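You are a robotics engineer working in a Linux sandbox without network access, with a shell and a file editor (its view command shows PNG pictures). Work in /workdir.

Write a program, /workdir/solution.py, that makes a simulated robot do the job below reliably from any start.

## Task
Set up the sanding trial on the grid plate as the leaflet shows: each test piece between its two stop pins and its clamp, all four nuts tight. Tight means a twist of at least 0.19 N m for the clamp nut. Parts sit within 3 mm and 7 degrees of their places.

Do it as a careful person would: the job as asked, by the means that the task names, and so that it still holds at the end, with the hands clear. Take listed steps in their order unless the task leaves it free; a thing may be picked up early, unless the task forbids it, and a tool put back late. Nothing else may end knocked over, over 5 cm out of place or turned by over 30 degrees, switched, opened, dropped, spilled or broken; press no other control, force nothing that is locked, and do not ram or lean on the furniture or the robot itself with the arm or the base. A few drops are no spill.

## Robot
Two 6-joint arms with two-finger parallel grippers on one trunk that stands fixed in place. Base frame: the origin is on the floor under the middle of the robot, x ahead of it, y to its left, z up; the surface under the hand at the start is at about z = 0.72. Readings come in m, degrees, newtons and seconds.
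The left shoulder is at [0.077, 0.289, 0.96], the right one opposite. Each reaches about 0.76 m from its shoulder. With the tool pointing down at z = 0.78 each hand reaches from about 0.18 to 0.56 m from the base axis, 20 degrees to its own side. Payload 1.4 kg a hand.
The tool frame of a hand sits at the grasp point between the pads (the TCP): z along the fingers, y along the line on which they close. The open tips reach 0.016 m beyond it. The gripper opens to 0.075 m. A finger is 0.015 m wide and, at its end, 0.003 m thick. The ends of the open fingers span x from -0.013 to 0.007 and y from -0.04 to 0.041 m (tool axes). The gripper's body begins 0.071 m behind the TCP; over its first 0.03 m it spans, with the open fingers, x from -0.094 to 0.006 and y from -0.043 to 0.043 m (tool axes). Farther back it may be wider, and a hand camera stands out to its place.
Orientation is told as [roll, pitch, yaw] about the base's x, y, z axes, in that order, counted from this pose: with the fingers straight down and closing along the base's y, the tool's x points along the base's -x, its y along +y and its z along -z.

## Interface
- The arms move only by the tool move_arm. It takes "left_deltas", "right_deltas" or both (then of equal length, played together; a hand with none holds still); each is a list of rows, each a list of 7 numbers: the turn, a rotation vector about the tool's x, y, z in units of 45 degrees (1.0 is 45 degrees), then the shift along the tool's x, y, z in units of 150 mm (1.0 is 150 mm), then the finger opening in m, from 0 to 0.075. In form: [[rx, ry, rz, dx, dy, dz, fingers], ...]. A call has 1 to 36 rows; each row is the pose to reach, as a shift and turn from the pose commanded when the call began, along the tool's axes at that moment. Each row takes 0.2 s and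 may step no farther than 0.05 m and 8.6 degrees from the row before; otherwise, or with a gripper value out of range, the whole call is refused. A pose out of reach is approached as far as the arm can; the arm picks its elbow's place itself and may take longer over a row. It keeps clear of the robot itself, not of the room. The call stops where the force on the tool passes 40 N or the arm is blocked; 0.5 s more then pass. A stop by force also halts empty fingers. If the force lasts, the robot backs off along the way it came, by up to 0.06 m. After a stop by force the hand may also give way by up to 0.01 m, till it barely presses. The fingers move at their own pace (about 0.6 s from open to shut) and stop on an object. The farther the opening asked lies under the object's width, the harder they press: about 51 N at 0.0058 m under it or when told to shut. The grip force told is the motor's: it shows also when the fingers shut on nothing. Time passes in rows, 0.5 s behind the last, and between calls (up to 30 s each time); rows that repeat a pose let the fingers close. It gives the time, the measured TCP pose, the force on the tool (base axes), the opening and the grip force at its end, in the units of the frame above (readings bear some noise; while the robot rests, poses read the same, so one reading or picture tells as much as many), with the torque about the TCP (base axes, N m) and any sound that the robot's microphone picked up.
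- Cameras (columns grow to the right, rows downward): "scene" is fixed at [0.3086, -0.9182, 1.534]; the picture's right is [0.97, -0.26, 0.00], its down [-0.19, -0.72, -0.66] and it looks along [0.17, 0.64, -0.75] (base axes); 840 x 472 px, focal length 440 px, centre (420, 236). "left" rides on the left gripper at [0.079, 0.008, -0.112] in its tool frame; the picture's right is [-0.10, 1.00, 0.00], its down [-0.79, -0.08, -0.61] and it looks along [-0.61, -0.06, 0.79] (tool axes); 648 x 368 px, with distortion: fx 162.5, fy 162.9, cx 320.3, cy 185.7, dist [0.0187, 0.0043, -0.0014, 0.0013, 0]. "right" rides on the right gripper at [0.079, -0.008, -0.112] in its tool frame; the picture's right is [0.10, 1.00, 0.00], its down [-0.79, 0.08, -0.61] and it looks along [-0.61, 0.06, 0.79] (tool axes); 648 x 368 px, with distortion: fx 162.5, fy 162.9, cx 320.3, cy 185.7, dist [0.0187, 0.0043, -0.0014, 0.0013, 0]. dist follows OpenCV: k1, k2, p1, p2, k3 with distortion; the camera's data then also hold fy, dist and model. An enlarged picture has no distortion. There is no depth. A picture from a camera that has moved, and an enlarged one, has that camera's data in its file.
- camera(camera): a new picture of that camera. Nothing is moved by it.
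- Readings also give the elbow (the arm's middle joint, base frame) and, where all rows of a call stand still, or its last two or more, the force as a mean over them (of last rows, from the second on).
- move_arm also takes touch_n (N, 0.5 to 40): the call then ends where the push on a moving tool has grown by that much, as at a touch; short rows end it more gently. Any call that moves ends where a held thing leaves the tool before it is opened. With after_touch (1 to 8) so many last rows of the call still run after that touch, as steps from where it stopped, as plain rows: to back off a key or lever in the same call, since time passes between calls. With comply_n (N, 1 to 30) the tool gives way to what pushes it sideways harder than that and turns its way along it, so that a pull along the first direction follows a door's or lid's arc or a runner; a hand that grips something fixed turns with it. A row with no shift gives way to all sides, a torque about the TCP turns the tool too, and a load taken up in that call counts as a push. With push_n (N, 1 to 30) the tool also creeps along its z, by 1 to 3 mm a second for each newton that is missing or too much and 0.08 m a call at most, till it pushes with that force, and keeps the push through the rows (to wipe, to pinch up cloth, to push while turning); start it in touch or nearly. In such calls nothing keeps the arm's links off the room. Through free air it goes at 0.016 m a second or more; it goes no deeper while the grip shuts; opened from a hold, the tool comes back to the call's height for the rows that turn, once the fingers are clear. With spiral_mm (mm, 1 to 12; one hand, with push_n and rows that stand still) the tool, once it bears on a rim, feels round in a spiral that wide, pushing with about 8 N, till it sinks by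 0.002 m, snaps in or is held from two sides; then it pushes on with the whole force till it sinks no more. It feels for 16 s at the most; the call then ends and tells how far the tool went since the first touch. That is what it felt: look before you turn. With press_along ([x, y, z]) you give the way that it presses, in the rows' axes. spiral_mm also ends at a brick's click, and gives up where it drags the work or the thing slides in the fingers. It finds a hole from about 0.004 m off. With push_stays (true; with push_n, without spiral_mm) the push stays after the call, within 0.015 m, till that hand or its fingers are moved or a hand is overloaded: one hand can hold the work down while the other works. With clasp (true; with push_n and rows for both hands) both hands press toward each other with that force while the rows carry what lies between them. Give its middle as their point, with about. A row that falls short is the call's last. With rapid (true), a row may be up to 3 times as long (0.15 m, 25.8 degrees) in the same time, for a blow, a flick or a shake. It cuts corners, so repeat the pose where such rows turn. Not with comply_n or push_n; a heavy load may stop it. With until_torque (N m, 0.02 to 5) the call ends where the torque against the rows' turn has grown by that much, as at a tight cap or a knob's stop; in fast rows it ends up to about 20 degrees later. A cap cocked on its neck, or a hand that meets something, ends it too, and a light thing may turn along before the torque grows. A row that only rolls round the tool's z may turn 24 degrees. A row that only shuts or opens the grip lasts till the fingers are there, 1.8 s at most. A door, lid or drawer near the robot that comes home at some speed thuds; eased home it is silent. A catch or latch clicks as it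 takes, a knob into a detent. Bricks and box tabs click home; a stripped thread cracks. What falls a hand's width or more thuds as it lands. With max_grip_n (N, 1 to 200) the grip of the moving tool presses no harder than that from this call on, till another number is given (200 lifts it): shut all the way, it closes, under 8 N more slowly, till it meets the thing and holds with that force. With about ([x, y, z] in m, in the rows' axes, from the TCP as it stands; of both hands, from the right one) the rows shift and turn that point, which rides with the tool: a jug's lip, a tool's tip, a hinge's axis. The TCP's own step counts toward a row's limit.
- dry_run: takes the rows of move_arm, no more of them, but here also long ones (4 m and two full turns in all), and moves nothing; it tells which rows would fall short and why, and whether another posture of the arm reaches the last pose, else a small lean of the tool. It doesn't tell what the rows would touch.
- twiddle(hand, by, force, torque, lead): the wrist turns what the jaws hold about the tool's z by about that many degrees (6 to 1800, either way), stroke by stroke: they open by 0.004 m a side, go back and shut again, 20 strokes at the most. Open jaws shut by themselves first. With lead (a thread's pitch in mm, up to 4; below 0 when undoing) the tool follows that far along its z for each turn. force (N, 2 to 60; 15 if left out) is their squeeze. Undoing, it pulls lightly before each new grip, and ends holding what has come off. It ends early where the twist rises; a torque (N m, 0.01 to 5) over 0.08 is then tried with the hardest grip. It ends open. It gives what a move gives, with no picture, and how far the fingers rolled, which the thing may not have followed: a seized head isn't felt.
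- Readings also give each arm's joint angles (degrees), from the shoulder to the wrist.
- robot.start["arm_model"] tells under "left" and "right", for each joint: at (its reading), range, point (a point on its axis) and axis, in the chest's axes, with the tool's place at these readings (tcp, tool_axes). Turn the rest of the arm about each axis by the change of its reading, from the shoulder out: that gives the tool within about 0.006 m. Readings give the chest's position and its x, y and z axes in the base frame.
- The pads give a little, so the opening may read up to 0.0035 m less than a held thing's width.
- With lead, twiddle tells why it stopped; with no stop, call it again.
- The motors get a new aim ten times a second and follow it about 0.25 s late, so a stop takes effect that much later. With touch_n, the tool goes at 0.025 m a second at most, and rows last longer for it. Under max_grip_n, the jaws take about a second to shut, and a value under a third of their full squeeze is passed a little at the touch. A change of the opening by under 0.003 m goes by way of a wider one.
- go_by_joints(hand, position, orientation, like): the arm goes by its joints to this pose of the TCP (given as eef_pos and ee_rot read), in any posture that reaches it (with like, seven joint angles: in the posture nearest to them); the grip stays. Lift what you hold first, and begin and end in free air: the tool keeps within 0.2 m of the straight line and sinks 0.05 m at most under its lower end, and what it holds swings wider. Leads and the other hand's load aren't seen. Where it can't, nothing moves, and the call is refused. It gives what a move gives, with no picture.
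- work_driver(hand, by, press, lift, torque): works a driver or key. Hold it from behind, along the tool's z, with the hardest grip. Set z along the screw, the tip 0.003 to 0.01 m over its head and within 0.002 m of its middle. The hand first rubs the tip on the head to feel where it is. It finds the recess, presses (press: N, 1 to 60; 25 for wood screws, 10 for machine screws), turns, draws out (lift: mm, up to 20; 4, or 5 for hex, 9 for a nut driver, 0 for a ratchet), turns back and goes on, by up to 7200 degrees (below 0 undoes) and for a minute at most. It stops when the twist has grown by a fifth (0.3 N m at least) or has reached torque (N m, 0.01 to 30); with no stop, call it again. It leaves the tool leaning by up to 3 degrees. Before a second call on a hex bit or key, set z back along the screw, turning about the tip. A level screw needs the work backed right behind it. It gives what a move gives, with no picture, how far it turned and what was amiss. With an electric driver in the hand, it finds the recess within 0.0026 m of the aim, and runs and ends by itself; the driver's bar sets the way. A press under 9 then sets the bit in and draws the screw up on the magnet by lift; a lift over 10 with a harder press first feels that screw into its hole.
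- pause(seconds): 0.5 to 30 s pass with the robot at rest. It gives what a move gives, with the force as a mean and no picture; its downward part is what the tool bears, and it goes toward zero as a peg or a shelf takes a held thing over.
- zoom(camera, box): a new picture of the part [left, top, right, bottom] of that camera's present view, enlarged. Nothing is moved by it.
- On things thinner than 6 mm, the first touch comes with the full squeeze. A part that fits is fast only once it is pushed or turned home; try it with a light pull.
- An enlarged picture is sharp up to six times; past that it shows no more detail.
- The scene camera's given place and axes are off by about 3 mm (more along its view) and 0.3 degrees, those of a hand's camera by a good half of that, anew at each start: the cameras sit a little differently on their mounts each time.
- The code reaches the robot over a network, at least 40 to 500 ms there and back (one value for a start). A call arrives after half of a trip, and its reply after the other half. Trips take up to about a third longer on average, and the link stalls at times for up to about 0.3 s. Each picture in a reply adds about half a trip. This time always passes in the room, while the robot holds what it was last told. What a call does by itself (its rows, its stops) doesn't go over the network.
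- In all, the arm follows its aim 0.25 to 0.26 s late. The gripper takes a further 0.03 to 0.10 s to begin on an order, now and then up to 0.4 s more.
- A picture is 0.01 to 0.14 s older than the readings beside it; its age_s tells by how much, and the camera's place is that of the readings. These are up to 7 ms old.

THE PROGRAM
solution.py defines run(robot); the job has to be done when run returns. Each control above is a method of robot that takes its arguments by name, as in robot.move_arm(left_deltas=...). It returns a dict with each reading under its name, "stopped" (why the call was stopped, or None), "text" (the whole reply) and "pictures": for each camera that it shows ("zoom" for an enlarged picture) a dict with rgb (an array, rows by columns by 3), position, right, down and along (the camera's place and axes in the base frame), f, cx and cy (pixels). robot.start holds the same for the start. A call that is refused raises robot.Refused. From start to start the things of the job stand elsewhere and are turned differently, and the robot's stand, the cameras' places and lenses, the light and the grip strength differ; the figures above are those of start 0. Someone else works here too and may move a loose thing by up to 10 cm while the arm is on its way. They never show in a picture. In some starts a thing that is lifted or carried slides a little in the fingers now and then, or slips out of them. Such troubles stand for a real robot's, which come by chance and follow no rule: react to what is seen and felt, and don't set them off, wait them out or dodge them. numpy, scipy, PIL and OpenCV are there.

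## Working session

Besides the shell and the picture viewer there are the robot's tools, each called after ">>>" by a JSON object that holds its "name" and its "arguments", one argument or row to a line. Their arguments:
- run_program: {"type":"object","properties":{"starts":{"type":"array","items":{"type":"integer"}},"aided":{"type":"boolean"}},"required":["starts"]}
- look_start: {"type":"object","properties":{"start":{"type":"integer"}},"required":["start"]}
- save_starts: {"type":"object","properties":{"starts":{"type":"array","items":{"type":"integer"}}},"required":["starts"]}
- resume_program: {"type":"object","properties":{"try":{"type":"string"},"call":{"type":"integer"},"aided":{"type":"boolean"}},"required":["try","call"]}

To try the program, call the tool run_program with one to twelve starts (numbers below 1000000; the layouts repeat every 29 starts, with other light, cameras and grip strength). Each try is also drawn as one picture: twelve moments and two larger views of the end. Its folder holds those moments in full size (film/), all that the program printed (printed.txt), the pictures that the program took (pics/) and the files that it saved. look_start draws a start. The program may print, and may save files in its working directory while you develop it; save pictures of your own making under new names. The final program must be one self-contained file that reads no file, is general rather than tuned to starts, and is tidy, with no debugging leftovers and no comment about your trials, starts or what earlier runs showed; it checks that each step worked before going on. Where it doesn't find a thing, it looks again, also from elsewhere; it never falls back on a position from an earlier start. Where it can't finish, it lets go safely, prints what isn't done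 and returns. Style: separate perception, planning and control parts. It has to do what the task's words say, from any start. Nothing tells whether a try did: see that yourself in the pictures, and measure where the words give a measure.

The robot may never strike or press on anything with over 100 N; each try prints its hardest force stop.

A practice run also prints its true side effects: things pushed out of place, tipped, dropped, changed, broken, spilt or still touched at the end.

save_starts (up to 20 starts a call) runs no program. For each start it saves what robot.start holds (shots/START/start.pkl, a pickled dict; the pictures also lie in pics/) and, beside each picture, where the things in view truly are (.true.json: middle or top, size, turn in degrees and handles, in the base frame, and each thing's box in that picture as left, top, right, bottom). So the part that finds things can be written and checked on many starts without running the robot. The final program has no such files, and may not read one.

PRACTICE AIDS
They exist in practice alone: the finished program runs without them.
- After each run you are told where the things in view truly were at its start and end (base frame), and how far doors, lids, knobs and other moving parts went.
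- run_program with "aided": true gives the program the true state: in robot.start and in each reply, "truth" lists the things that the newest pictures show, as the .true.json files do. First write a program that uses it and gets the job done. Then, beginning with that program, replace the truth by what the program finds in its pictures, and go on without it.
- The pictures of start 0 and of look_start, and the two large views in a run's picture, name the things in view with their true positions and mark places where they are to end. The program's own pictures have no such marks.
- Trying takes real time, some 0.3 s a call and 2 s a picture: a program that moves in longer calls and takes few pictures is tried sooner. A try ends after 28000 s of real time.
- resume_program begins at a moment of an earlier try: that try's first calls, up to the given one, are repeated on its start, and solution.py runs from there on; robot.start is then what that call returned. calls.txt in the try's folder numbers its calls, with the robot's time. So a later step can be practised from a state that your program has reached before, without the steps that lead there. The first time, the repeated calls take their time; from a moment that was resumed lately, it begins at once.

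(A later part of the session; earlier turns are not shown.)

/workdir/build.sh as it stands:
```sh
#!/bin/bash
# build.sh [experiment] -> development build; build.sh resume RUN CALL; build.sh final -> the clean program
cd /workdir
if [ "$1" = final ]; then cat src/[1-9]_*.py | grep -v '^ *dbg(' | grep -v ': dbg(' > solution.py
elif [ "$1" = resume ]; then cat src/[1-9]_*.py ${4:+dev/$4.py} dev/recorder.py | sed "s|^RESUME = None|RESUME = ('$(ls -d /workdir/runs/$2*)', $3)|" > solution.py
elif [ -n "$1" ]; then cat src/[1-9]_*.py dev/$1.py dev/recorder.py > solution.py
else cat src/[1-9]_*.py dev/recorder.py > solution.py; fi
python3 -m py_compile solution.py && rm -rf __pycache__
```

```bash
cd /workdir && rm -rf src_bak_041 && cp -r src src_bak_041 && ./build.sh final && cp solution.py dev/solution_041.py && wc -l solution.py && awk 'length > 120' solution.py; grep -nE 'dbg|DEBUG|open\(|pickle|truth|_tb' solution.py; grep -nE '#' solution.py | grep -v '====' | cut -c1-160; sed -n '/^class Job/,$p' solution.py | sed -n '395,520p'
```

```text
2098 solution.py
21:# Geometry
113:# The parts, and where the leaflet puts them
122:    symmetry: float = 0.0      # smallest turn that leaves it looking the same; 0 if round
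123:    holds: tuple = ()          # a point between the pads, the line on which they close and the width, in mm
125:    faces: tuple = ()          # further outlines that show, each with the colour inside it
126:    leans: tuple = (0,)        # the angles, in degrees, at which it can rest on a level
157:    score: float = 1.0         # how well it matched when it was last seen
158:    seated: bool = False       # whether its stem is out of sight in a hole
159:    askew: bool = False        # whether it has fallen so that it leans or lies on something
227:# Each station's letter, its middle line, the row of its pins and its test piece.
254:# Perception
257:# Weights on the logarithms of red, green and blue that make a colour stand out; any one of several may do.
263:FINGER = np.array([(-55, -60, 21), (-13, -28, 7.3), (15.5, -6, 2.3)])     # z, front edge and thickness in mm
264:CELL = 10 * MM      # the mesh of the map of the table
517:    edges: float        # share of the visible outline that matches
518:    spots: int          # holes and letters that match
525:    state = np.zeros(7)             # the twist, and how much wider than life the edges look
797:        self.bare = np.zeros(self.spots.shape[:2], bool)  # the spots where the table itself has been seen
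798:        self.covered = self.bare.copy()                   # those where something else has been seen
888:# Planning
892:TRUNK = np.array([0.156, 0.434, 0.841])     # how far the robot's body reaches ahead, aside and up
1085:TRAVEL = 40 * MM                    # fingertips and loads clear everything at this height over the plate
1086:PAD = np.array([0, 0, 11.5 * MM])   # the spot between the pads that takes hold, in the tool's frame
1092:    tool: np.ndarray        # the tool's pose in the thing's frame
1298:# Control
1326:        self.held = self.hold = self.calibration = None     # hold is the tool's pose in the held thing's frame
1336:    # ---- readings
1376:    # ---- moving
1514:    # ---- looking
1584:# The job
1588:SLACK_TORQUE, TIGHT_TORQUE = 0.1, 0.33      # N m beyond what the wrist reads while a nut runs free
1590:# Where the hands look from, in the base frame: x, y, z, yaw and tilt.
1604:        self.arms = []          # the arms that know where the plate is
1608:        self.tried = []         # the legs that were begun for the present step
1609:        self.started = []       # the nut that is on a stud but not yet tight
1611:    # ---- getting to know the bench
1710:    # ---- taking and carrying
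1814:    # ---- fitting
1821:        behind = {PIN: {}, NUT: {}, CLAMP: {7: 3.5, 3: 3.5}}.get(arm.held.kind, {7: 6, 3: 2})     # by height, in mm
1918:    # ---- tightening
2001:    # ---- the steps
2094:        except Exception as trouble:    # whatever has gone wrong, the hands still let go and withdraw
                arm.let_go(14 * MM)
            if twist and height < 2.5 * MM:
                return twist
            height = max(height - advance, 0)
            arm.move(*tools(height + 3 * MM)[::3][::-1])
        raise Trouble("the nut does not get tight")

    # ---- the steps

    def carry_out(self, step):
        if not self.started:
            arm, place = self.fetch(step.kind, step.place)
            if step.kind is PIN:
                self.slide_home(arm, place, -PIN.corners[:, 2].min())
            elif step.kind is CLAMP:
                self.slide_home(arm, place, STUD.size[2])
            elif step.kind is NUT:
                self.set_on_stud(arm, place)
            else:
                self.lay_against_pins(arm, place)
        if step.kind is NUT:
            twist = self.tighten(step.place)
            self.book(step, self.started.pop())
            print(f"The nut at {step.letter} is tightened to {twist:.2f} N m")
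        else:
            arm.let_go()
            arm.rise()
            if not self.confirm(arm, step, min(1.9 + 0.15 * len(self.tried), 2.6) * MM):
                raise Trouble(f"the {step.kind.name} does not sit well")

    def free_hands(self):
        """Puts down on the table whatever a hand still holds, and lifts the hands clear."""
        for arm in self.arms:
            try:
                arm.rise()
            except Trouble:
                arm.let_go()
                arm.rise()
                raise
            if arm.held:
                thing = arm.held
                places = free_places(self.bench, thing, thing.pose, pose_to_leave(thing))
                grasp = Grasp(arm.hold, arm.opening, arm.opening + 10 * MM)
                costs = efforts(arm, self.bench, thing, places, [grasp])[:, 0]
                ranked = [places[k] for k in np.argsort(costs + [3 * distance(place, thing.pose) for place in places])]
                self.put_down(arm, next((place for place in ranked[:40] if arm.can_reach(
                    arm.raised(place @ arm.hold), shifted(place, x=-8 * MM, z=-8 * MM) @ arm.hold)), ranked[0]))

    def attempt(self, step):
        """Carries a step out, starting it anew when it goes wrong."""
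        lost, self.tried = None, []
        for _ in range(10):
            try:
                self.free_hands()
                if lost:
                    self.look_for(lost)
                lost = None
                return self.carry_out(step)
            except (Trouble, self.robot.Refused, np.linalg.LinAlgError, cv2.error) as trouble:
                lost, reason = getattr(trouble, "thing", lost), trouble
                if isinstance(trouble, Missing):
                    break
        raise Trouble(reason)

    def inspect(self, within):
        """Looks again at the test pieces and the clamps that have no nut yet; tells whether all are still in place."""
        count = len(self.done)
        for letter, y, *_ in STATIONS:
            steps = [step for step in self.steps
                     if step in self.done and step.letter == letter and step.kind is not PIN]
            arm = next(self.look_over(np.array([STUD_X + 0.06, y, 0])), None)
            for step in steps[:1 if steps[-1].kind is NUT else 2] if arm else ():
                self.confirm(arm, step, within)
        return len(self.done) == count

    def get_ready(self):
        for arm, kinds in ((self.left, PIECES), (self.right, (PIN, CLAMP, NUT))):
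            self.prepare(arm)
            if arm.ready:
                self.arms.insert(0, arm)
                self.survey(arm, lambda: all(len(self.bench.of_kind(kind)) >= self.wanted(kind) for kind in kinds), 3)
        if not self.arms:
            raise Trouble("the grid plate was not found")

    def do(self):
        self.get_ready()
        for left_out in ((CLAMP, NUT), (NUT,), ()):
            for _ in range(3):
                for step in self.steps:
                    if step not in self.done and step.kind not in left_out:
                        self.attempt(step)
                if self.inspect((2.7 if left_out else 3.0) * MM):
                    break


def run(robot):
    job = Job(robot)
    for part in (job.do, job.free_hands, lambda: job.use(None)):
        try:
            part()
        except Exception as trouble:    # whatever has gone wrong, the hands still let go and withdraw
            print("Stopped:", trouble)
    for step in job.steps:
        if step not in job.done:
            print(f"Not done: {step.kind.name} at {step.letter}")
```

>>> {"name": "run_program", "arguments": {
  "starts": [19,20,21,22,23,24,25,26,27,28]
}}

```text
start 19: the program ran to its end; ended at 1668 s after 1172 calls; force stops 0; side effects: none; picture: runs/041_start19/film.png
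truly, at the start (base frame, m): beech test piece middle [0.279, 0.016, 0.734], turned -60.0 degrees; stop pin middle [0.541, -0.516, 0.743], turned -121.0 degrees; stop pin middle [0.521, -0.551, 0.743], turned -121.0 degrees; side clamp middle [0.228, -0.475, 0.725], turned -82.0 degrees; primed test piece middle [0.279, 0.154, 0.734], turned 108.0 degrees; stop pin middle [0.501, -0.585, 0.743], turned -121.0 degrees; stop pin middle [0.481, -0.62, 0.743], turned -121.0 degrees; side clamp middle [0.216, -0.537, 0.725], turned -86.0 degrees; brass test piece middle [0.42, 0.028, 0.734], turned -59.0 degrees; stop pin middle [0.576, -0.537, 0.743], turned -121.0 degrees; stop pin middle [0.556, -0.571, 0.743], turned -121.0 degrees; side clamp middle [0.378, -0.515, 0.725], turned 150.0 degrees; lacquered test piece middle [0.524, 0.074, 0.734], turned -123.0 degrees; stop pin middle [0.535, -0.606, 0.743], turned -121.0 degrees; stop pin middle [0.515, -0.64, 0.743], turned -121.0 degrees; side clamp middle [0.294, -0.582, 0.725], turned -119.0 degrees
truly, at the end (base frame, m): beech test piece middle [0.39, -0.107, 0.75], turned -90.0 degrees; stop pin middle [0.462, -0.09, 0.738], turned -60.0 degrees; stop pin middle [0.462, -0.123, 0.738], turned 165.0 degrees; side clamp middle [0.297, -0.106, 0.741], turned -90.0 degrees; primed test piece middle [0.374, -0.202, 0.75], turned -90.0 degrees; stop pin middle [0.43, -0.186, 0.738], turned 31.0 degrees; stop pin middle [0.366, -0.282, 0.738], turned -90.0 degrees; side clamp middle [0.298, -0.202, 0.741], turned -91.0 degrees; brass test piece middle [0.34, -0.298, 0.75], turned -92.0 degrees; stop pin middle [0.43, -0.219, 0.738], turned -75.0 degrees; stop pin middle [0.366, -0.314, 0.738], turned -90.0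 degrees; side clamp middle [0.298, -0.394, 0.741], turned -91.0 degrees; lacquered test piece middle [0.358, -0.393, 0.75], turned 90.0 degrees; stop pin middle [0.398, -0.378, 0.738], turned -106.0 degrees; stop pin middle [0.398, -0.41, 0.738], turned -90.0 degrees; side clamp middle [0.297, -0.298, 0.741], turned -91.0 degrees
The nut at A is tightened to 0.40 N m
The nut at B is tightened to 0.40 N m
The nut at C is tightened to 0.42 N m
The nut at D is tightened to 0.34 N m

start 20: the program ran to its end; ended at 1627 s after 1076 calls; force stops 0; side effects: none; picture: runs/041_start20/film.png
truly, at the start (base frame, m): beech test piece middle [0.333, 0.164, 0.734], turned -84.0 degrees; stop pin middle [0.544, -0.359, 0.743], turned -63.0 degrees; stop pin middle [0.563, -0.394, 0.743], turned -63.0 degrees; side clamp middle [0.259, -0.339, 0.725], turned -129.0 degrees; primed test piece middle [0.337, 0.292, 0.734], turned -80.0 degrees; stop pin middle [0.581, -0.43, 0.743], turned -63.0 degrees; stop pin middle [0.599, -0.465, 0.743], turned -63.0 degrees; side clamp middle [0.299, -0.448, 0.725], turned -120.0 degrees; brass test piece middle [0.543, 0.155, 0.734], turned 32.0 degrees; stop pin middle [0.58, -0.34, 0.743], turned -63.0 degrees; stop pin middle [0.598, -0.376, 0.743], turned -63.0 degrees; side clamp middle [0.47, -0.339, 0.725], turned -92.0 degrees; lacquered test piece middle [0.545, 0.248, 0.734], turned -75.0 degrees; stop pin middle [0.616, -0.412, 0.743], turned -63.0 degrees; stop pin middle [0.635, -0.447, 0.743], turned -63.0 degrees; side clamp middle [0.378, -0.356, 0.725], turned -85.0 degrees
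truly, at the end (base frame, m): beech test piece middle [0.44, 0.045, 0.75], turned -91.0 degrees; stop pin middle [0.512, 0.06, 0.738], turned -29.0 degrees; stop pin middle [0.48, -0.036, 0.738], turned -15.0 degrees; side clamp middle [0.348, 0.044, 0.741], turned -90.0 degrees; primed test piece middle [0.424, -0.053, 0.75], turned -91.0 degrees; stop pin middle [0.416, -0.132, 0.738], turned -30.0 degrees; stop pin middle [0.448, -0.228, 0.738], turned -30.0 degrees; side clamp middle [0.347, -0.053, 0.741], turned -91.0 degrees; brass test piece middle [0.391, -0.148, 0.75], turned 90.0 degrees; side clamp middle [0.348, -0.245, 0.741], turned -91.0 degrees; lacquered test piece middle [0.408, -0.243, 0.75], turned -90.0 degrees; stop pin middle [0.416, -0.164, 0.738], turned -29.0 degrees; stop pin middle [0.448, -0.26, 0.738], turned -45.0 degrees; side clamp middle [0.348, -0.148, 0.741], turned -90.0 degrees; clamp nut middle [0.338, -0.052, 0.754], turned 76.0 degrees; clamp nut middle [0.338, 0.044, 0.754], turned -156.0 degrees
The nut at A is tightened to 0.42 N m
The nut at B is tightened to 0.35 N m
The nut at C is tightened to 0.60 N m
The nut at D is tightened to 0.37 N m

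start 21: the program ran to its end; ended at 1565 s after 1120 calls; force stops 0; side effects: none; picture: runs/041_start21/film.png
truly, at the start (base frame, m): beech test piece middle [0.387, 0.138, 0.734], turned -85.0 degrees; stop pin middle [0.61, -0.368, 0.743], turned -75.0 degrees; stop pin middle [0.62, -0.407, 0.743], turned -75.0 degrees; side clamp middle [0.312, -0.379, 0.725], turned -81.0 degrees; primed test piece middle [0.395, 0.265, 0.734], turned -3.0 degrees; stop pin middle [0.63, -0.446, 0.743], turned -75.0 degrees; stop pin middle [0.64, -0.484, 0.743], turned -75.0 degrees; side clamp middle [0.327, -0.445, 0.725], turned -86.0 degrees; brass test piece middle [0.699, 0.109, 0.734], turned -94.0 degrees; stop pin middle [0.648, -0.358, 0.743], turned -75.0 degrees; stop pin middle [0.658, -0.397, 0.743], turned -75.0 degrees; side clamp middle [0.438, -0.326, 0.725], turned -92.0 degrees; lacquered test piece middle [0.569, 0.136, 0.734], turned -94.0 degrees; stop pin middle [0.668, -0.435, 0.743], turned -75.0 degrees; stop pin middle [0.678, -0.474, 0.743], turned -75.0 degrees; side clamp middle [0.411, -0.427, 0.725], turned -78.0 degrees
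truly, at the end (base frame, m): beech test piece middle [0.49, 0.044, 0.75], turned -90.0 degrees; stop pin middle [0.53, -0.036, 0.738], turned -30.0 degrees; side clamp middle [0.397, 0.043, 0.741], turned -91.0 degrees; primed test piece middle [0.473, -0.052, 0.75], turned 90.0 degrees; stop pin middle [0.466, -0.132, 0.738], turned -30.0 degrees; stop pin middle [0.498, -0.228, 0.738], turned -45.0 degrees; side clamp middle [0.398, -0.052, 0.741], turned -91.0 degrees; brass test piece middle [0.44, -0.148, 0.75], turned -90.0 degrees; stop pin middle [0.53, -0.068, 0.738], turned -45.0 degrees; stop pin middle [0.466, -0.164, 0.738], turned -46.0 degrees; side clamp middle [0.397, -0.148, 0.741], turned -90.0 degrees; lacquered test piece middle [0.458, -0.244, 0.75], turned 90.0 degrees; stop pin middle [0.498, -0.26, 0.738], turned -60.0 degrees; side clamp middle [0.398, -0.244, 0.741], turned -91.0 degrees; clamp nut middle [0.388, 0.044, 0.754], turned 99.0 degrees; clamp nut middle [0.388, -0.148, 0.754], turned 13.0 degrees
The nut at A is tightened to 0.34 N m
The nut at B is tightened to 0.42 N m
The nut at C is tightened to 0.40 N m
The nut at D is tightened to 0.47 N m

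start 22: the program ran to its end; ended at 1428 s after 1040 calls; force stops 0; side effects: none; picture: runs/041_start22/film.png
truly, at the start (base frame, m): beech test piece middle [0.227, 0.015, 0.734], turned -84.0 degrees; stop pin middle [0.442, -0.512, 0.743], turned -62.0 degrees; stop pin middle [0.461, -0.548, 0.743], turned -62.0 degrees; side clamp middle [0.195, -0.507, 0.725], turned -90.0 degrees; primed test piece middle [0.218, 0.154, 0.734], turned -68.0 degrees; stop pin middle [0.479, -0.583, 0.743], turned -62.0 degrees; stop pin middle [0.498, -0.619, 0.743], turned -62.0 degrees; side clamp middle [0.202, -0.628, 0.725], turned -144.0 degrees; brass test piece middle [0.34, -0.007, 0.734], turned -83.0 degrees; stop pin middle [0.478, -0.494, 0.743], turned -62.0 degrees; stop pin middle [0.496, -0.529, 0.743], turned -62.0 degrees; side clamp middle [0.275, -0.539, 0.725], turned -87.0 degrees; lacquered test piece middle [0.454, 0.084, 0.734], turned 165.0 degrees; stop pin middle [0.515, -0.565, 0.743], turned -62.0 degrees; stop pin middle [0.533, -0.6, 0.743], turned -62.0 degrees; side clamp middle [0.296, -0.63, 0.725], turned 3.0 degrees
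truly, at the end (base frame, m): beech test piece middle [0.34, -0.106, 0.75], turned -90.0 degrees; stop pin middle [0.38, -0.186, 0.738], turned -58.0 degrees; side clamp middle [0.247, -0.106, 0.741], turned -91.0 degrees; primed test piece middle [0.324, -0.202, 0.75], turned 90.0 degrees; stop pin middle [0.316, -0.282, 0.738], turned -30.0 degrees; stop pin middle [0.348, -0.378, 0.738], turned -45.0 degrees; side clamp middle [0.248, -0.298, 0.741], turned -88.0 degrees; brass test piece middle [0.292, -0.298, 0.75], turned -90.0 degrees; stop pin middle [0.412, -0.122, 0.738], turned -29.0 degrees; stop pin middle [0.38, -0.219, 0.738], turned -15.0 degrees; side clamp middle [0.248, -0.203, 0.741], turned -91.0 degrees; lacquered test piece middle [0.308, -0.394, 0.75], turned 90.0 degrees; stop pin middle [0.316, -0.315, 0.738], turned 75.0 degrees; stop pin middle [0.348, -0.41, 0.738], turned -30.0 degrees; side clamp middle [0.248, -0.394, 0.741], turned -91.0 degrees; clamp nut middle [0.238, -0.202, 0.754], turned -152.0 degrees
The nut at A is tightened to 0.34 N m
The nut at B is tightened to 0.40 N m
Stopped: the right arm fell short
Not done: nut at C
Not done: nut at D

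start 23: the program ran to its end; ended at 598 s after 449 calls; force stops 0; side effects: none; picture: runs/041_start23/film.png
truly, at the start (base frame, m): beech test piece middle [0.318, -0.03, 0.734], turned -92.0 degrees; stop pin middle [0.548, -0.548, 0.743], turned -74.0 degrees; stop pin middle [0.559, -0.586, 0.743], turned -74.0 degrees; side clamp middle [0.28, -0.53, 0.725], turned -80.0 degrees; primed test piece middle [0.349, 0.092, 0.734], turned -74.0 degrees; stop pin middle [0.569, -0.625, 0.743], turned -74.0 degrees; stop pin middle [0.58, -0.663, 0.743], turned -74.0 degrees; side clamp middle [0.273, -0.611, 0.725], turned -58.0 degrees; brass test piece middle [0.484, -0.039, 0.734], turned -66.0 degrees; stop pin middle [0.586, -0.537, 0.743], turned -74.0 degrees; stop pin middle [0.597, -0.576, 0.743], turned -74.0 degrees; side clamp middle [0.362, -0.546, 0.725], turned 172.0 degrees; lacquered test piece middle [0.593, -0.04, 0.734], turned -105.0 degrees; stop pin middle [0.608, -0.614, 0.743], turned -74.0 degrees; stop pin middle [0.619, -0.653, 0.743], turned -74.0 degrees; side clamp middle [0.372, -0.622, 0.725], turned -51.0 degrees
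truly, at the end (base frame, m): beech test piece middle [0.318, -0.03, 0.734], turned -92.0 degrees; stop pin middle [0.512, -0.14, 0.738], turned -30.0 degrees; stop pin middle [0.48, -0.236, 0.738], turned -44.0 degrees; side clamp middle [0.28, -0.53, 0.725], turned -80.0 degrees; primed test piece middle [0.349, 0.092, 0.734], turned -74.0 degrees; stop pin middle [0.416, -0.332, 0.738], turned -45.0 degrees; stop pin middle [0.448, -0.428, 0.738], turned -60.0 degrees; side clamp middle [0.273, -0.611, 0.725], turned -58.0 degrees; brass test piece middle [0.484, -0.039, 0.734], turned -66.0 degrees; stop pin middle [0.512, -0.172, 0.738], turned -30.0 degrees; stop pin middle [0.48, -0.268, 0.738], turned -44.0 degrees; side clamp middle [0.36, -0.546, 0.725], turned 173.0 degrees; lacquered test piece middle [0.593, -0.04, 0.734], turned -105.0 degrees; stop pin middle [0.416, -0.364, 0.738], turned -45.0 degrees; stop pin middle [0.395, -0.543, 0.727], turned -118.0 degrees; side clamp middle [0.372, -0.622, 0.725], turned -51.0 degrees
Stopped: the stop pin lies where no hand can take it
Not done: stop pin at D
Not done: beech test piece at A
Not done: primed test piece at B
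Not done: brass test piece at C
Not done: lacquered test piece at D
Not done: clamp at A
Not done: clamp at B
Not done: clamp at C
Not done: clamp at D
Not done: nut at A
Not done: nut at B
Not done: nut at C
Not done: nut at D

start 24: the program ran to its end; ended at 180 s after 86 calls; force stops 0; side effects: none; picture: runs/041_start24/film.png
truly, at the start (base frame, m): beech test piece middle [0.449, 0.107, 0.734], turned -93.0 degrees; stop pin middle [0.637, -0.406, 0.743], turned -98.0 degrees; stop pin middle [0.631, -0.446, 0.743], turned -98.0 degrees; side clamp middle [0.305, -0.366, 0.725], turned -74.0 degrees; primed test piece middle [0.337, 0.223, 0.734], turned -157.0 degrees; stop pin middle [0.625, -0.485, 0.743], turned -98.0 degrees; stop pin middle [0.62, -0.525, 0.743], turned -98.0 degrees; side clamp middle [0.362, -0.504, 0.725], turned -115.0 degrees; brass test piece middle [0.701, -0.021, 0.734], turned -55.0 degrees; stop pin middle [0.676, -0.412, 0.743], turned -98.0 degrees; stop pin middle [0.67, -0.451, 0.743], turned -98.0 degrees; side clamp middle [0.456, -0.37, 0.725], turned -88.0 degrees; lacquered test piece middle [0.513, 0.229, 0.734], turned 129.0 degrees; stop pin middle [0.665, -0.491, 0.743], turned -98.0 degrees; stop pin middle [0.659, -0.531, 0.743], turned -98.0 degrees; side clamp middle [0.476, -0.478, 0.725], turned -31.0 degrees
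truly, at the end (base frame, m): beech test piece middle [0.449, 0.107, 0.734], turned -93.0 degrees; stop pin middle [0.637, -0.406, 0.743], turned -98.0 degrees; stop pin middle [0.631, -0.446, 0.743], turned -98.0 degrees; side clamp middle [0.305, -0.366, 0.725], turned -74.0 degrees; primed test piece middle [0.337, 0.223, 0.734], turned -157.0 degrees; stop pin middle [0.625, -0.485, 0.743], turned -98.0 degrees; stop pin middle [0.62, -0.525, 0.743], turned -98.0 degrees; side clamp middle [0.362, -0.504, 0.725], turned -115.0 degrees; brass test piece middle [0.701, -0.021, 0.734], turned -55.0 degrees; stop pin middle [0.676, -0.412, 0.743], turned -98.0 degrees; stop pin middle [0.67, -0.451, 0.743], turned -98.0 degrees; side clamp middle [0.456, -0.37, 0.725], turned -88.0 degrees; lacquered test piece middle [0.513, 0.229, 0.734], turned 129.0 degrees; stop pin middle [0.665, -0.491, 0.743], turned -98.0 degrees; stop pin middle [0.659, -0.531, 0.743], turned -98.0 degrees; side clamp middle [0.476, -0.478, 0.725], turned -31.0 degrees
Stopped: the right arm fell short
Not done: stop pin at A
Not done: stop pin at A
Not done: stop pin at B
Not done: stop pin at B
Not done: stop pin at C
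Not done: stop pin at C
Not done: stop pin at D
Not done: stop pin at D
Not done: beech test piece at A
Not done: primed test piece at B
Not done: brass test piece at C
Not done: lacquered test piece at D
Not done: clamp at A
Not done: clamp at B
Not done: clamp at C
Not done: clamp at D
Not done: nut at A
Not done: nut at B
Not done: nut at C
Not done: nut at D

start 25: the program ran to its end; ended at 1467 s after 1095 calls; force stops 1, the hardest at 47 N; side effects: none; picture: runs/041_start25/film.png
truly, at the start (base frame, m): beech test piece middle [0.218, 0.009, 0.734], turned -107.0 degrees; stop pin middle [0.444, -0.52, 0.743], turned -95.0 degrees; stop pin middle [0.44, -0.56, 0.743], turned -95.0 degrees; side clamp middle [0.193, -0.483, 0.725], turned -105.0 degrees; primed test piece middle [0.218, 0.114, 0.734], turned -83.0 degrees; stop pin middle [0.436, -0.6, 0.743], turned -95.0 degrees; stop pin middle [0.433, -0.64, 0.743], turned -95.0 degrees; side clamp middle [0.191, -0.577, 0.725], turned -65.0 degrees; brass test piece middle [0.549, -0.02, 0.734], turned -96.0 degrees; stop pin middle [0.484, -0.524, 0.743], turned -95.0 degrees; stop pin middle [0.48, -0.564, 0.743], turned -95.0 degrees; side clamp middle [0.299, -0.506, 0.725], turned -104.0 degrees; lacquered test piece middle [0.397, 0.115, 0.734], turned 129.0 degrees; stop pin middle [0.476, -0.604, 0.743], turned -95.0 degrees; stop pin middle [0.473, -0.644, 0.743], turned -95.0 degrees; side clamp middle [0.265, -0.573, 0.725], turned 98.0 degrees
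truly, at the end (base frame, m): beech test piece middle [0.34, -0.107, 0.75], turned -90.0 degrees; stop pin middle [0.412, -0.122, 0.738], turned -45.0 degrees; side clamp middle [0.248, -0.106, 0.741], turned -90.0 degrees; primed test piece middle [0.324, -0.202, 0.75], turned -90.0 degrees; stop pin middle [0.38, -0.218, 0.738], turned -59.0 degrees; stop pin middle [0.316, -0.314, 0.738], turned -60.0 degrees; side clamp middle [0.247, -0.298, 0.741], turned -91.0 degrees; brass test piece middle [0.29, -0.299, 0.75], turned -91.0 degrees; stop pin middle [0.315, -0.282, 0.738], turned -45.0 degrees; side clamp middle [0.248, -0.202, 0.741], turned -91.0 degrees; lacquered test piece middle [0.307, -0.394, 0.75], turned 90.0 degrees; stop pin middle [0.348, -0.411, 0.738], turned -75.0 degrees; side clamp middle [0.248, -0.395, 0.741], turned -91.0 degrees; clamp nut middle [0.238, -0.106, 0.756], turned -74.0 degrees; clamp nut middle [0.296, -0.031, 0.728], turned 45.0 degrees; clamp nut middle [0.373, -0.592, 0.728], turned 145.0 degrees
The nut at A is tightened to 0.66 N m
Stopped: the nut slipped out of the fingers
Not done: nut at B
Not done: nut at C
Not done: nut at D

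start 26: the program ran to its end; ended at 2175 s after 1153 calls; force stops 0; side effects: none; picture: runs/041_start26/film.png
truly, at the start (base frame, m): beech test piece middle [0.35, 0.088, 0.734], turned -66.0 degrees; stop pin middle [0.663, -0.337, 0.743], turned -102.0 degrees; stop pin middle [0.654, -0.376, 0.743], turned -102.0 degrees; side clamp middle [0.316, -0.348, 0.725], turned -73.0 degrees; primed test piece middle [0.354, 0.215, 0.734], turned 87.0 degrees; stop pin middle [0.645, -0.415, 0.743], turned -102.0 degrees; stop pin middle [0.637, -0.454, 0.743], turned -102.0 degrees; side clamp middle [0.352, -0.436, 0.725], turned -99.0 degrees; brass test piece middle [0.515, 0.101, 0.734], turned -75.0 degrees; stop pin middle [0.702, -0.346, 0.743], turned -102.0 degrees; stop pin middle [0.693, -0.385, 0.743], turned -102.0 degrees; side clamp middle [0.431, -0.413, 0.725], turned -56.0 degrees; lacquered test piece middle [0.474, 0.261, 0.734], turned -158.0 degrees; stop pin middle [0.685, -0.424, 0.743], turned -102.0 degrees; stop pin middle [0.676, -0.463, 0.743], turned -102.0 degrees; side clamp middle [0.557, -0.51, 0.725], turned -103.0 degrees
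truly, at the end (base frame, m): beech test piece middle [0.49, -0.006, 0.75], turned -90.0 degrees; side clamp middle [0.397, -0.007, 0.741], turned -91.0 degrees; primed test piece middle [0.474, -0.103, 0.75], turned 90.0 degrees; stop pin middle [0.53, -0.118, 0.738], turned -75.0 degrees; side clamp middle [0.397, -0.102, 0.741], turned -91.0 degrees; brass test piece middle [0.441, -0.198, 0.75], turned -90.0 degrees; stop pin middle [0.466, -0.214, 0.738], turned -75.0 degrees; side clamp middle [0.397, -0.199, 0.741], turned -91.0 degrees; lacquered test piece middle [0.458, -0.294, 0.75], turned 90.0 degrees; stop pin middle [0.498, -0.278, 0.738], turned -90.0 degrees; stop pin middle [0.498, -0.31, 0.738], turned -90.0 degrees; side clamp middle [0.398, -0.294, 0.741], turned -90.0 degrees; clamp nut middle [0.388, -0.198, 0.754], turned -108.0 degrees; clamp nut middle [0.388, -0.102, 0.754], turned -1.0 degrees; clamp nut middle [0.388, -0.006, 0.754], turned 97.0 degrees; clamp nut middle [0.388, -0.294, 0.754], turned 4.0 degrees
The nut at A is tightened to 0.41 N m
The nut at B is tightened to 0.44 N m
The nut at C is tightened to 0.37 N m
The nut at D is tightened to 0.41 N m

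start 27: the program ran to its end; ended at 818 s after 403 calls; force stops 0; side effects: none; picture: runs/041_start27/film.png
truly, at the start (base frame, m): beech test piece middle [0.385, 0.006, 0.734], turned 77.0 degrees; stop pin middle [0.678, -0.5, 0.743], turned -93.0 degrees; stop pin middle [0.676, -0.54, 0.743], turned -93.0 degrees; side clamp middle [0.304, -0.47, 0.725], turned -88.0 degrees; primed test piece middle [0.332, 0.117, 0.734], turned -71.0 degrees; stop pin middle [0.674, -0.579, 0.743], turned -93.0 degrees; stop pin middle [0.672, -0.619, 0.743], turned -93.0 degrees; side clamp middle [0.333, -0.582, 0.725], turned -107.0 degrees; brass test piece middle [0.69, 0.003, 0.734], turned 106.0 degrees; stop pin middle [0.718, -0.502, 0.743], turned -93.0 degrees; stop pin middle [0.716, -0.542, 0.743], turned -93.0 degrees; side clamp middle [0.455, -0.52, 0.725], turned -94.0 degrees; lacquered test piece middle [0.442, 0.141, 0.734], turned -99.0 degrees; stop pin middle [0.714, -0.582, 0.743], turned -93.0 degrees; stop pin middle [0.712, -0.622, 0.743], turned -93.0 degrees; side clamp middle [0.424, -0.585, 0.725], turned -90.0 degrees
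truly, at the end (base frame, m): beech test piece middle [0.385, 0.006, 0.734], turned 77.0 degrees; stop pin middle [0.562, -0.09, 0.738], turned -60.0 degrees; stop pin middle [0.562, -0.122, 0.738], turned -60.0 degrees; side clamp middle [0.304, -0.47, 0.725], turned -88.0 degrees; primed test piece middle [0.332, 0.117, 0.734], turned -71.0 degrees; stop pin middle [0.674, -0.579, 0.743], turned -93.0 degrees; stop pin middle [0.672, -0.619, 0.743], turned -93.0 degrees; side clamp middle [0.333, -0.582, 0.725], turned -107.0 degrees; brass test piece middle [0.69, 0.003, 0.734], turned 106.0 degrees; stop pin middle [0.619, 0.011, 0.734], turned -90.0 degrees; stop pin middle [0.716, -0.542, 0.743], turned -93.0 degrees; side clamp middle [0.455, -0.52, 0.725], turned -94.0 degrees; lacquered test piece middle [0.442, 0.141, 0.734], turned -99.0 degrees; stop pin middle [0.714, -0.582, 0.743], turned -93.0 degrees; stop pin middle [0.712, -0.622, 0.743], turned -93.0 degrees; side clamp middle [0.424, -0.585, 0.725], turned -90.0 degrees
Stopped: the stop pin does not lie as it seemed to
Not done: stop pin at B
Not done: stop pin at B
Not done: stop pin at C
Not done: stop pin at C
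Not done: stop pin at D
Not done: stop pin at D
Not done: beech test piece at A
Not done: primed test piece at B
Not done: brass test piece at C
Not done: lacquered test piece at D
Not done: clamp at A
Not done: clamp at B
Not done: clamp at C
Not done: clamp at D
Not done: nut at A
Not done: nut at B
Not done: nut at C
Not done: nut at D

start 28: the program ran to its end; ended at 1518 s after 1070 calls; force stops 0; side effects: none; picture: runs/041_start28/film.png
truly, at the start (base frame, m): beech test piece middle [0.299, -0.012, 0.734], turned -92.0 degrees; stop pin middle [0.579, -0.472, 0.743], turned -122.0 degrees; stop pin middle [0.558, -0.506, 0.743], turned -122.0 degrees; side clamp middle [0.269, -0.48, 0.725], turned 70.0 degrees; primed test piece middle [0.346, 0.059, 0.734], turned -92.0 degrees; stop pin middle [0.536, -0.539, 0.743], turned -122.0 degrees; stop pin middle [0.515, -0.573, 0.743], turned -122.0 degrees; side clamp middle [0.294, -0.554, 0.725], turned -101.0 degrees; brass test piece middle [0.6, -0.096, 0.734], turned -117.0 degrees; stop pin middle [0.613, -0.493, 0.743], turned -122.0 degrees; stop pin middle [0.591, -0.527, 0.743], turned -122.0 degrees; side clamp middle [0.439, -0.486, 0.725], turned -101.0 degrees; lacquered test piece middle [0.565, 0.12, 0.734], turned -72.0 degrees; stop pin middle [0.57, -0.561, 0.743], turned -122.0 degrees; stop pin middle [0.549, -0.595, 0.743], turned -122.0 degrees; side clamp middle [0.373, -0.587, 0.725], turned -89.0 degrees
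truly, at the end (base frame, m): beech test piece middle [0.44, -0.106, 0.75], turned -90.0 degrees; stop pin middle [0.512, -0.09, 0.738], turned -75.0 degrees; stop pin middle [0.512, -0.122, 0.738], turned -89.0 degrees; side clamp middle [0.348, -0.107, 0.741], turned -92.0 degrees; primed test piece middle [0.424, -0.202, 0.75], turned -90.0 degrees; stop pin middle [0.48, -0.186, 0.738], turned -75.0 degrees; stop pin middle [0.48, -0.218, 0.738], turned 15.0 degrees; side clamp middle [0.347, -0.203, 0.741], turned -92.0 degrees; brass test piece middle [0.39, -0.297, 0.75], turned -91.0 degrees; stop pin middle [0.448, -0.411, 0.738], turned -105.0 degrees; stop pin middle [0.416, -0.282, 0.738], turned -105.0 degrees; side clamp middle [0.347, -0.298, 0.741], turned -92.0 degrees; lacquered test piece middle [0.408, -0.394, 0.75], turned -90.0 degrees; stop pin middle [0.416, -0.314, 0.738], turned -90.0 degrees; stop pin middle [0.448, -0.378, 0.738], turned -105.0 degrees; side clamp middle [0.347, -0.394, 0.741], turned -91.0 degrees
The nut at A is tightened to 0.34 N m
The nut at B is tightened to 0.41 N m
The nut at C is tightened to 0.36 N m
The nut at D is tightened to 0.53 N m
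```

```bash
cd /workdir && ./build.sh && ls runs/041_start25 runs/041_start25/film | head -40; ls runs/041_start25/pics | wc -l; df -h /workdir | tail -1
```

```text
runs/041_start25:
calls.txt
film
film.png
pics
printed.txt
solution.py

runs/041_start25/film:
00_0s.png
01_54s.png
02_104s.png
03_146s.png
04_228s.png
05_349s.png
06_532s.png
07_698s.png
08_863s.png
09_1008s.png
10_1240s.png
11_1467s.png
862
/dev/vda        252G   16G   66G  19% /
```

View /workdir/runs/041_start25/film.png

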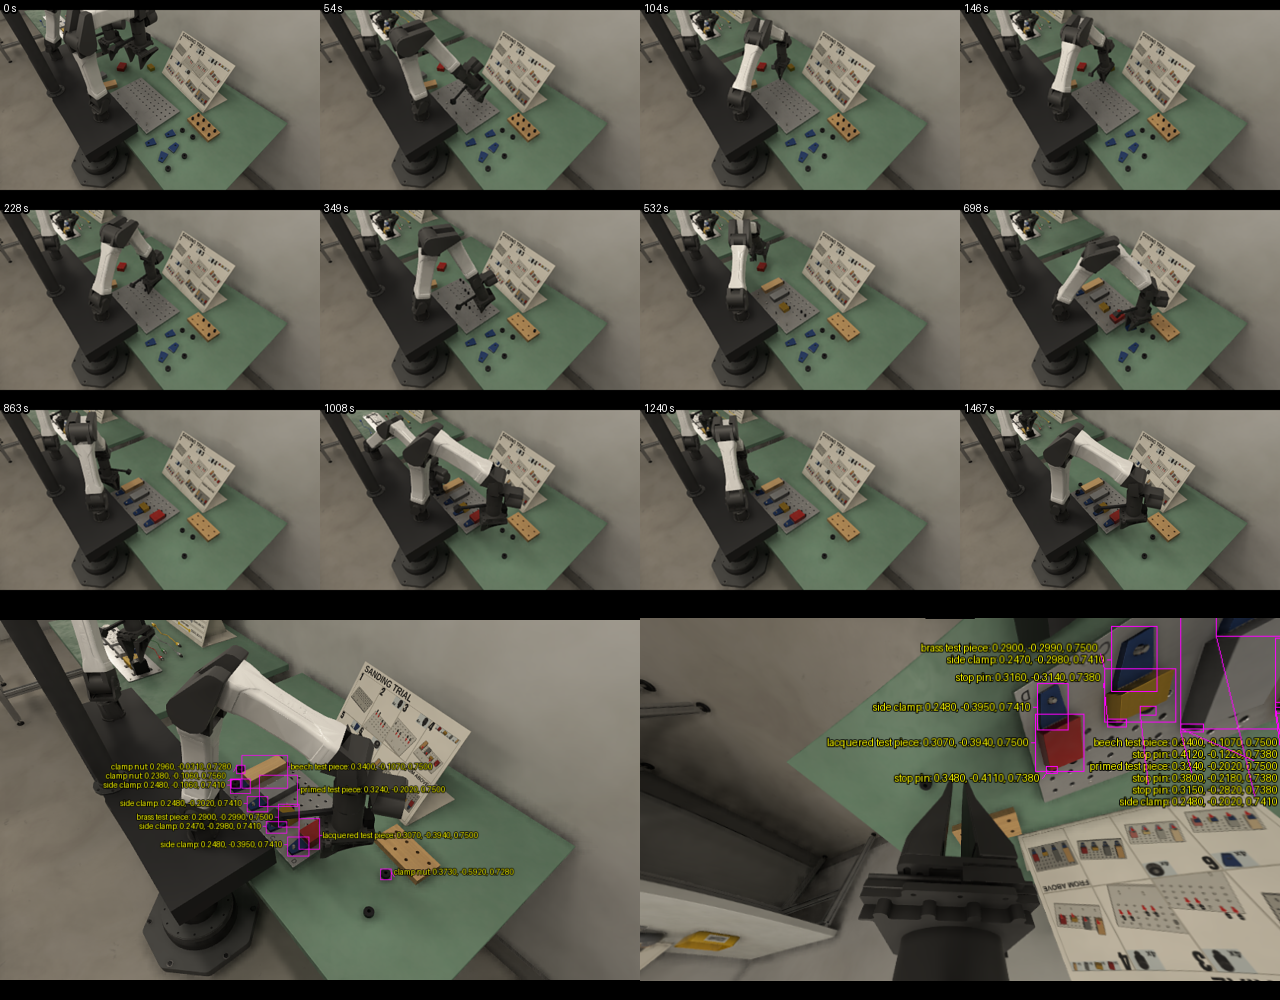

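View /workdir/runs/041_start27/film.png

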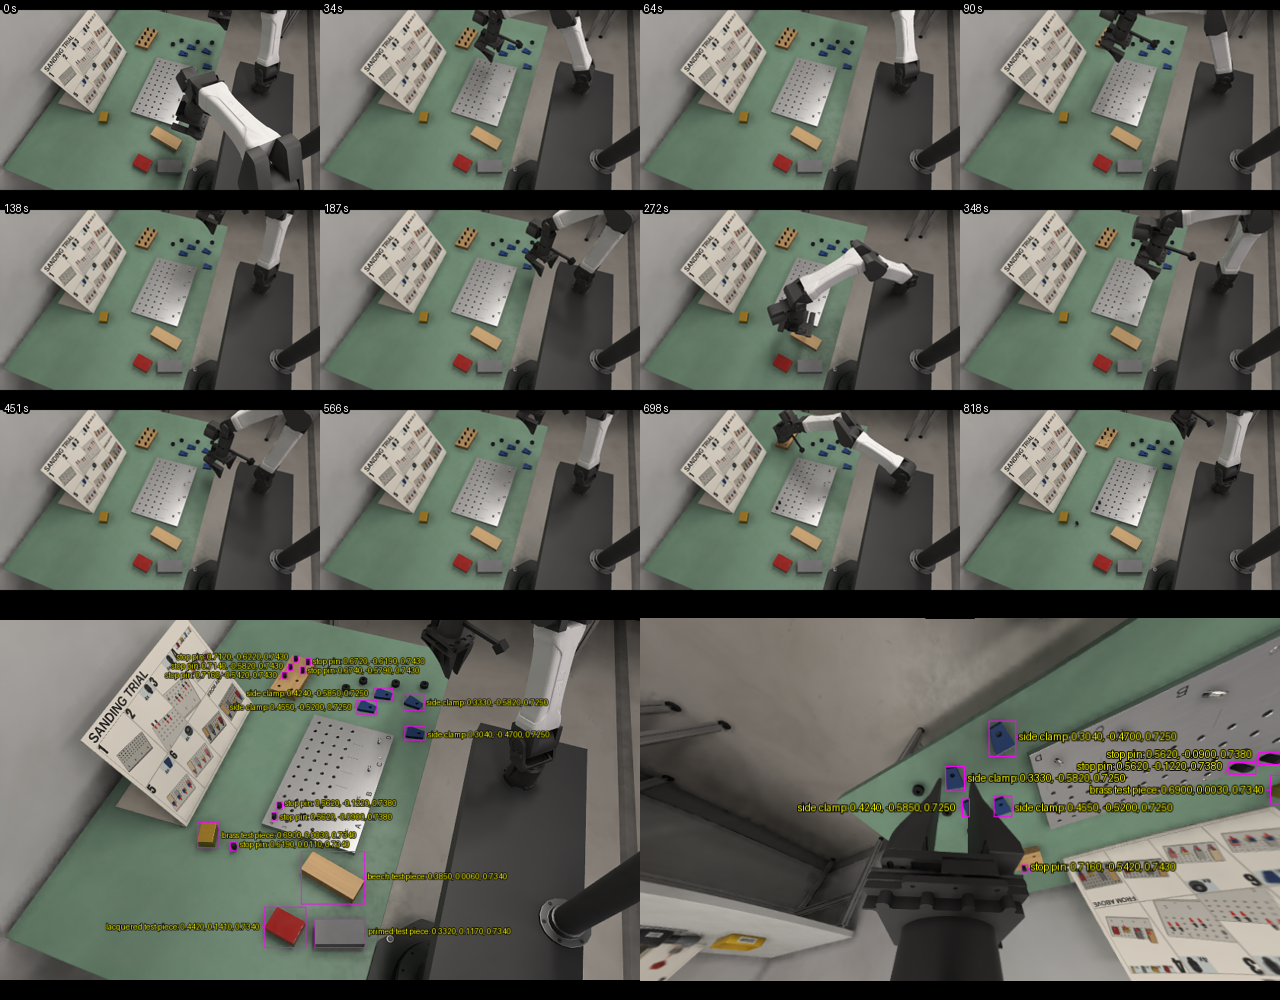

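```bash
cd /workdir && ls && wc -l src/*.py solution.py && ls runs | tail -20
```

```text
build.sh
dev
pics
runs
shots
solution.py
src
src_bak_021
src_bak_027
src_bak_028
src_bak_031
src_bak_033
src_bak_035
src_bak_036
src_bak_038
src_bak_039
src_bak_041
start0
   111 src/1_geometry.py
   141 src/2_parts.py
   635 src/3_perception.py
   411 src/4_planning.py
   291 src/5_control.py
   534 src/6_job.py
  2188 solution.py
  4311 total
039_start16
039_start17
039_start18
039_start31
039_start33
039_start35
039_start36
040_start32
040_start41
040_start46
041_start19
041_start20
041_start21
041_start22
041_start23
041_start24
041_start25
041_start26
041_start27
041_start28
```

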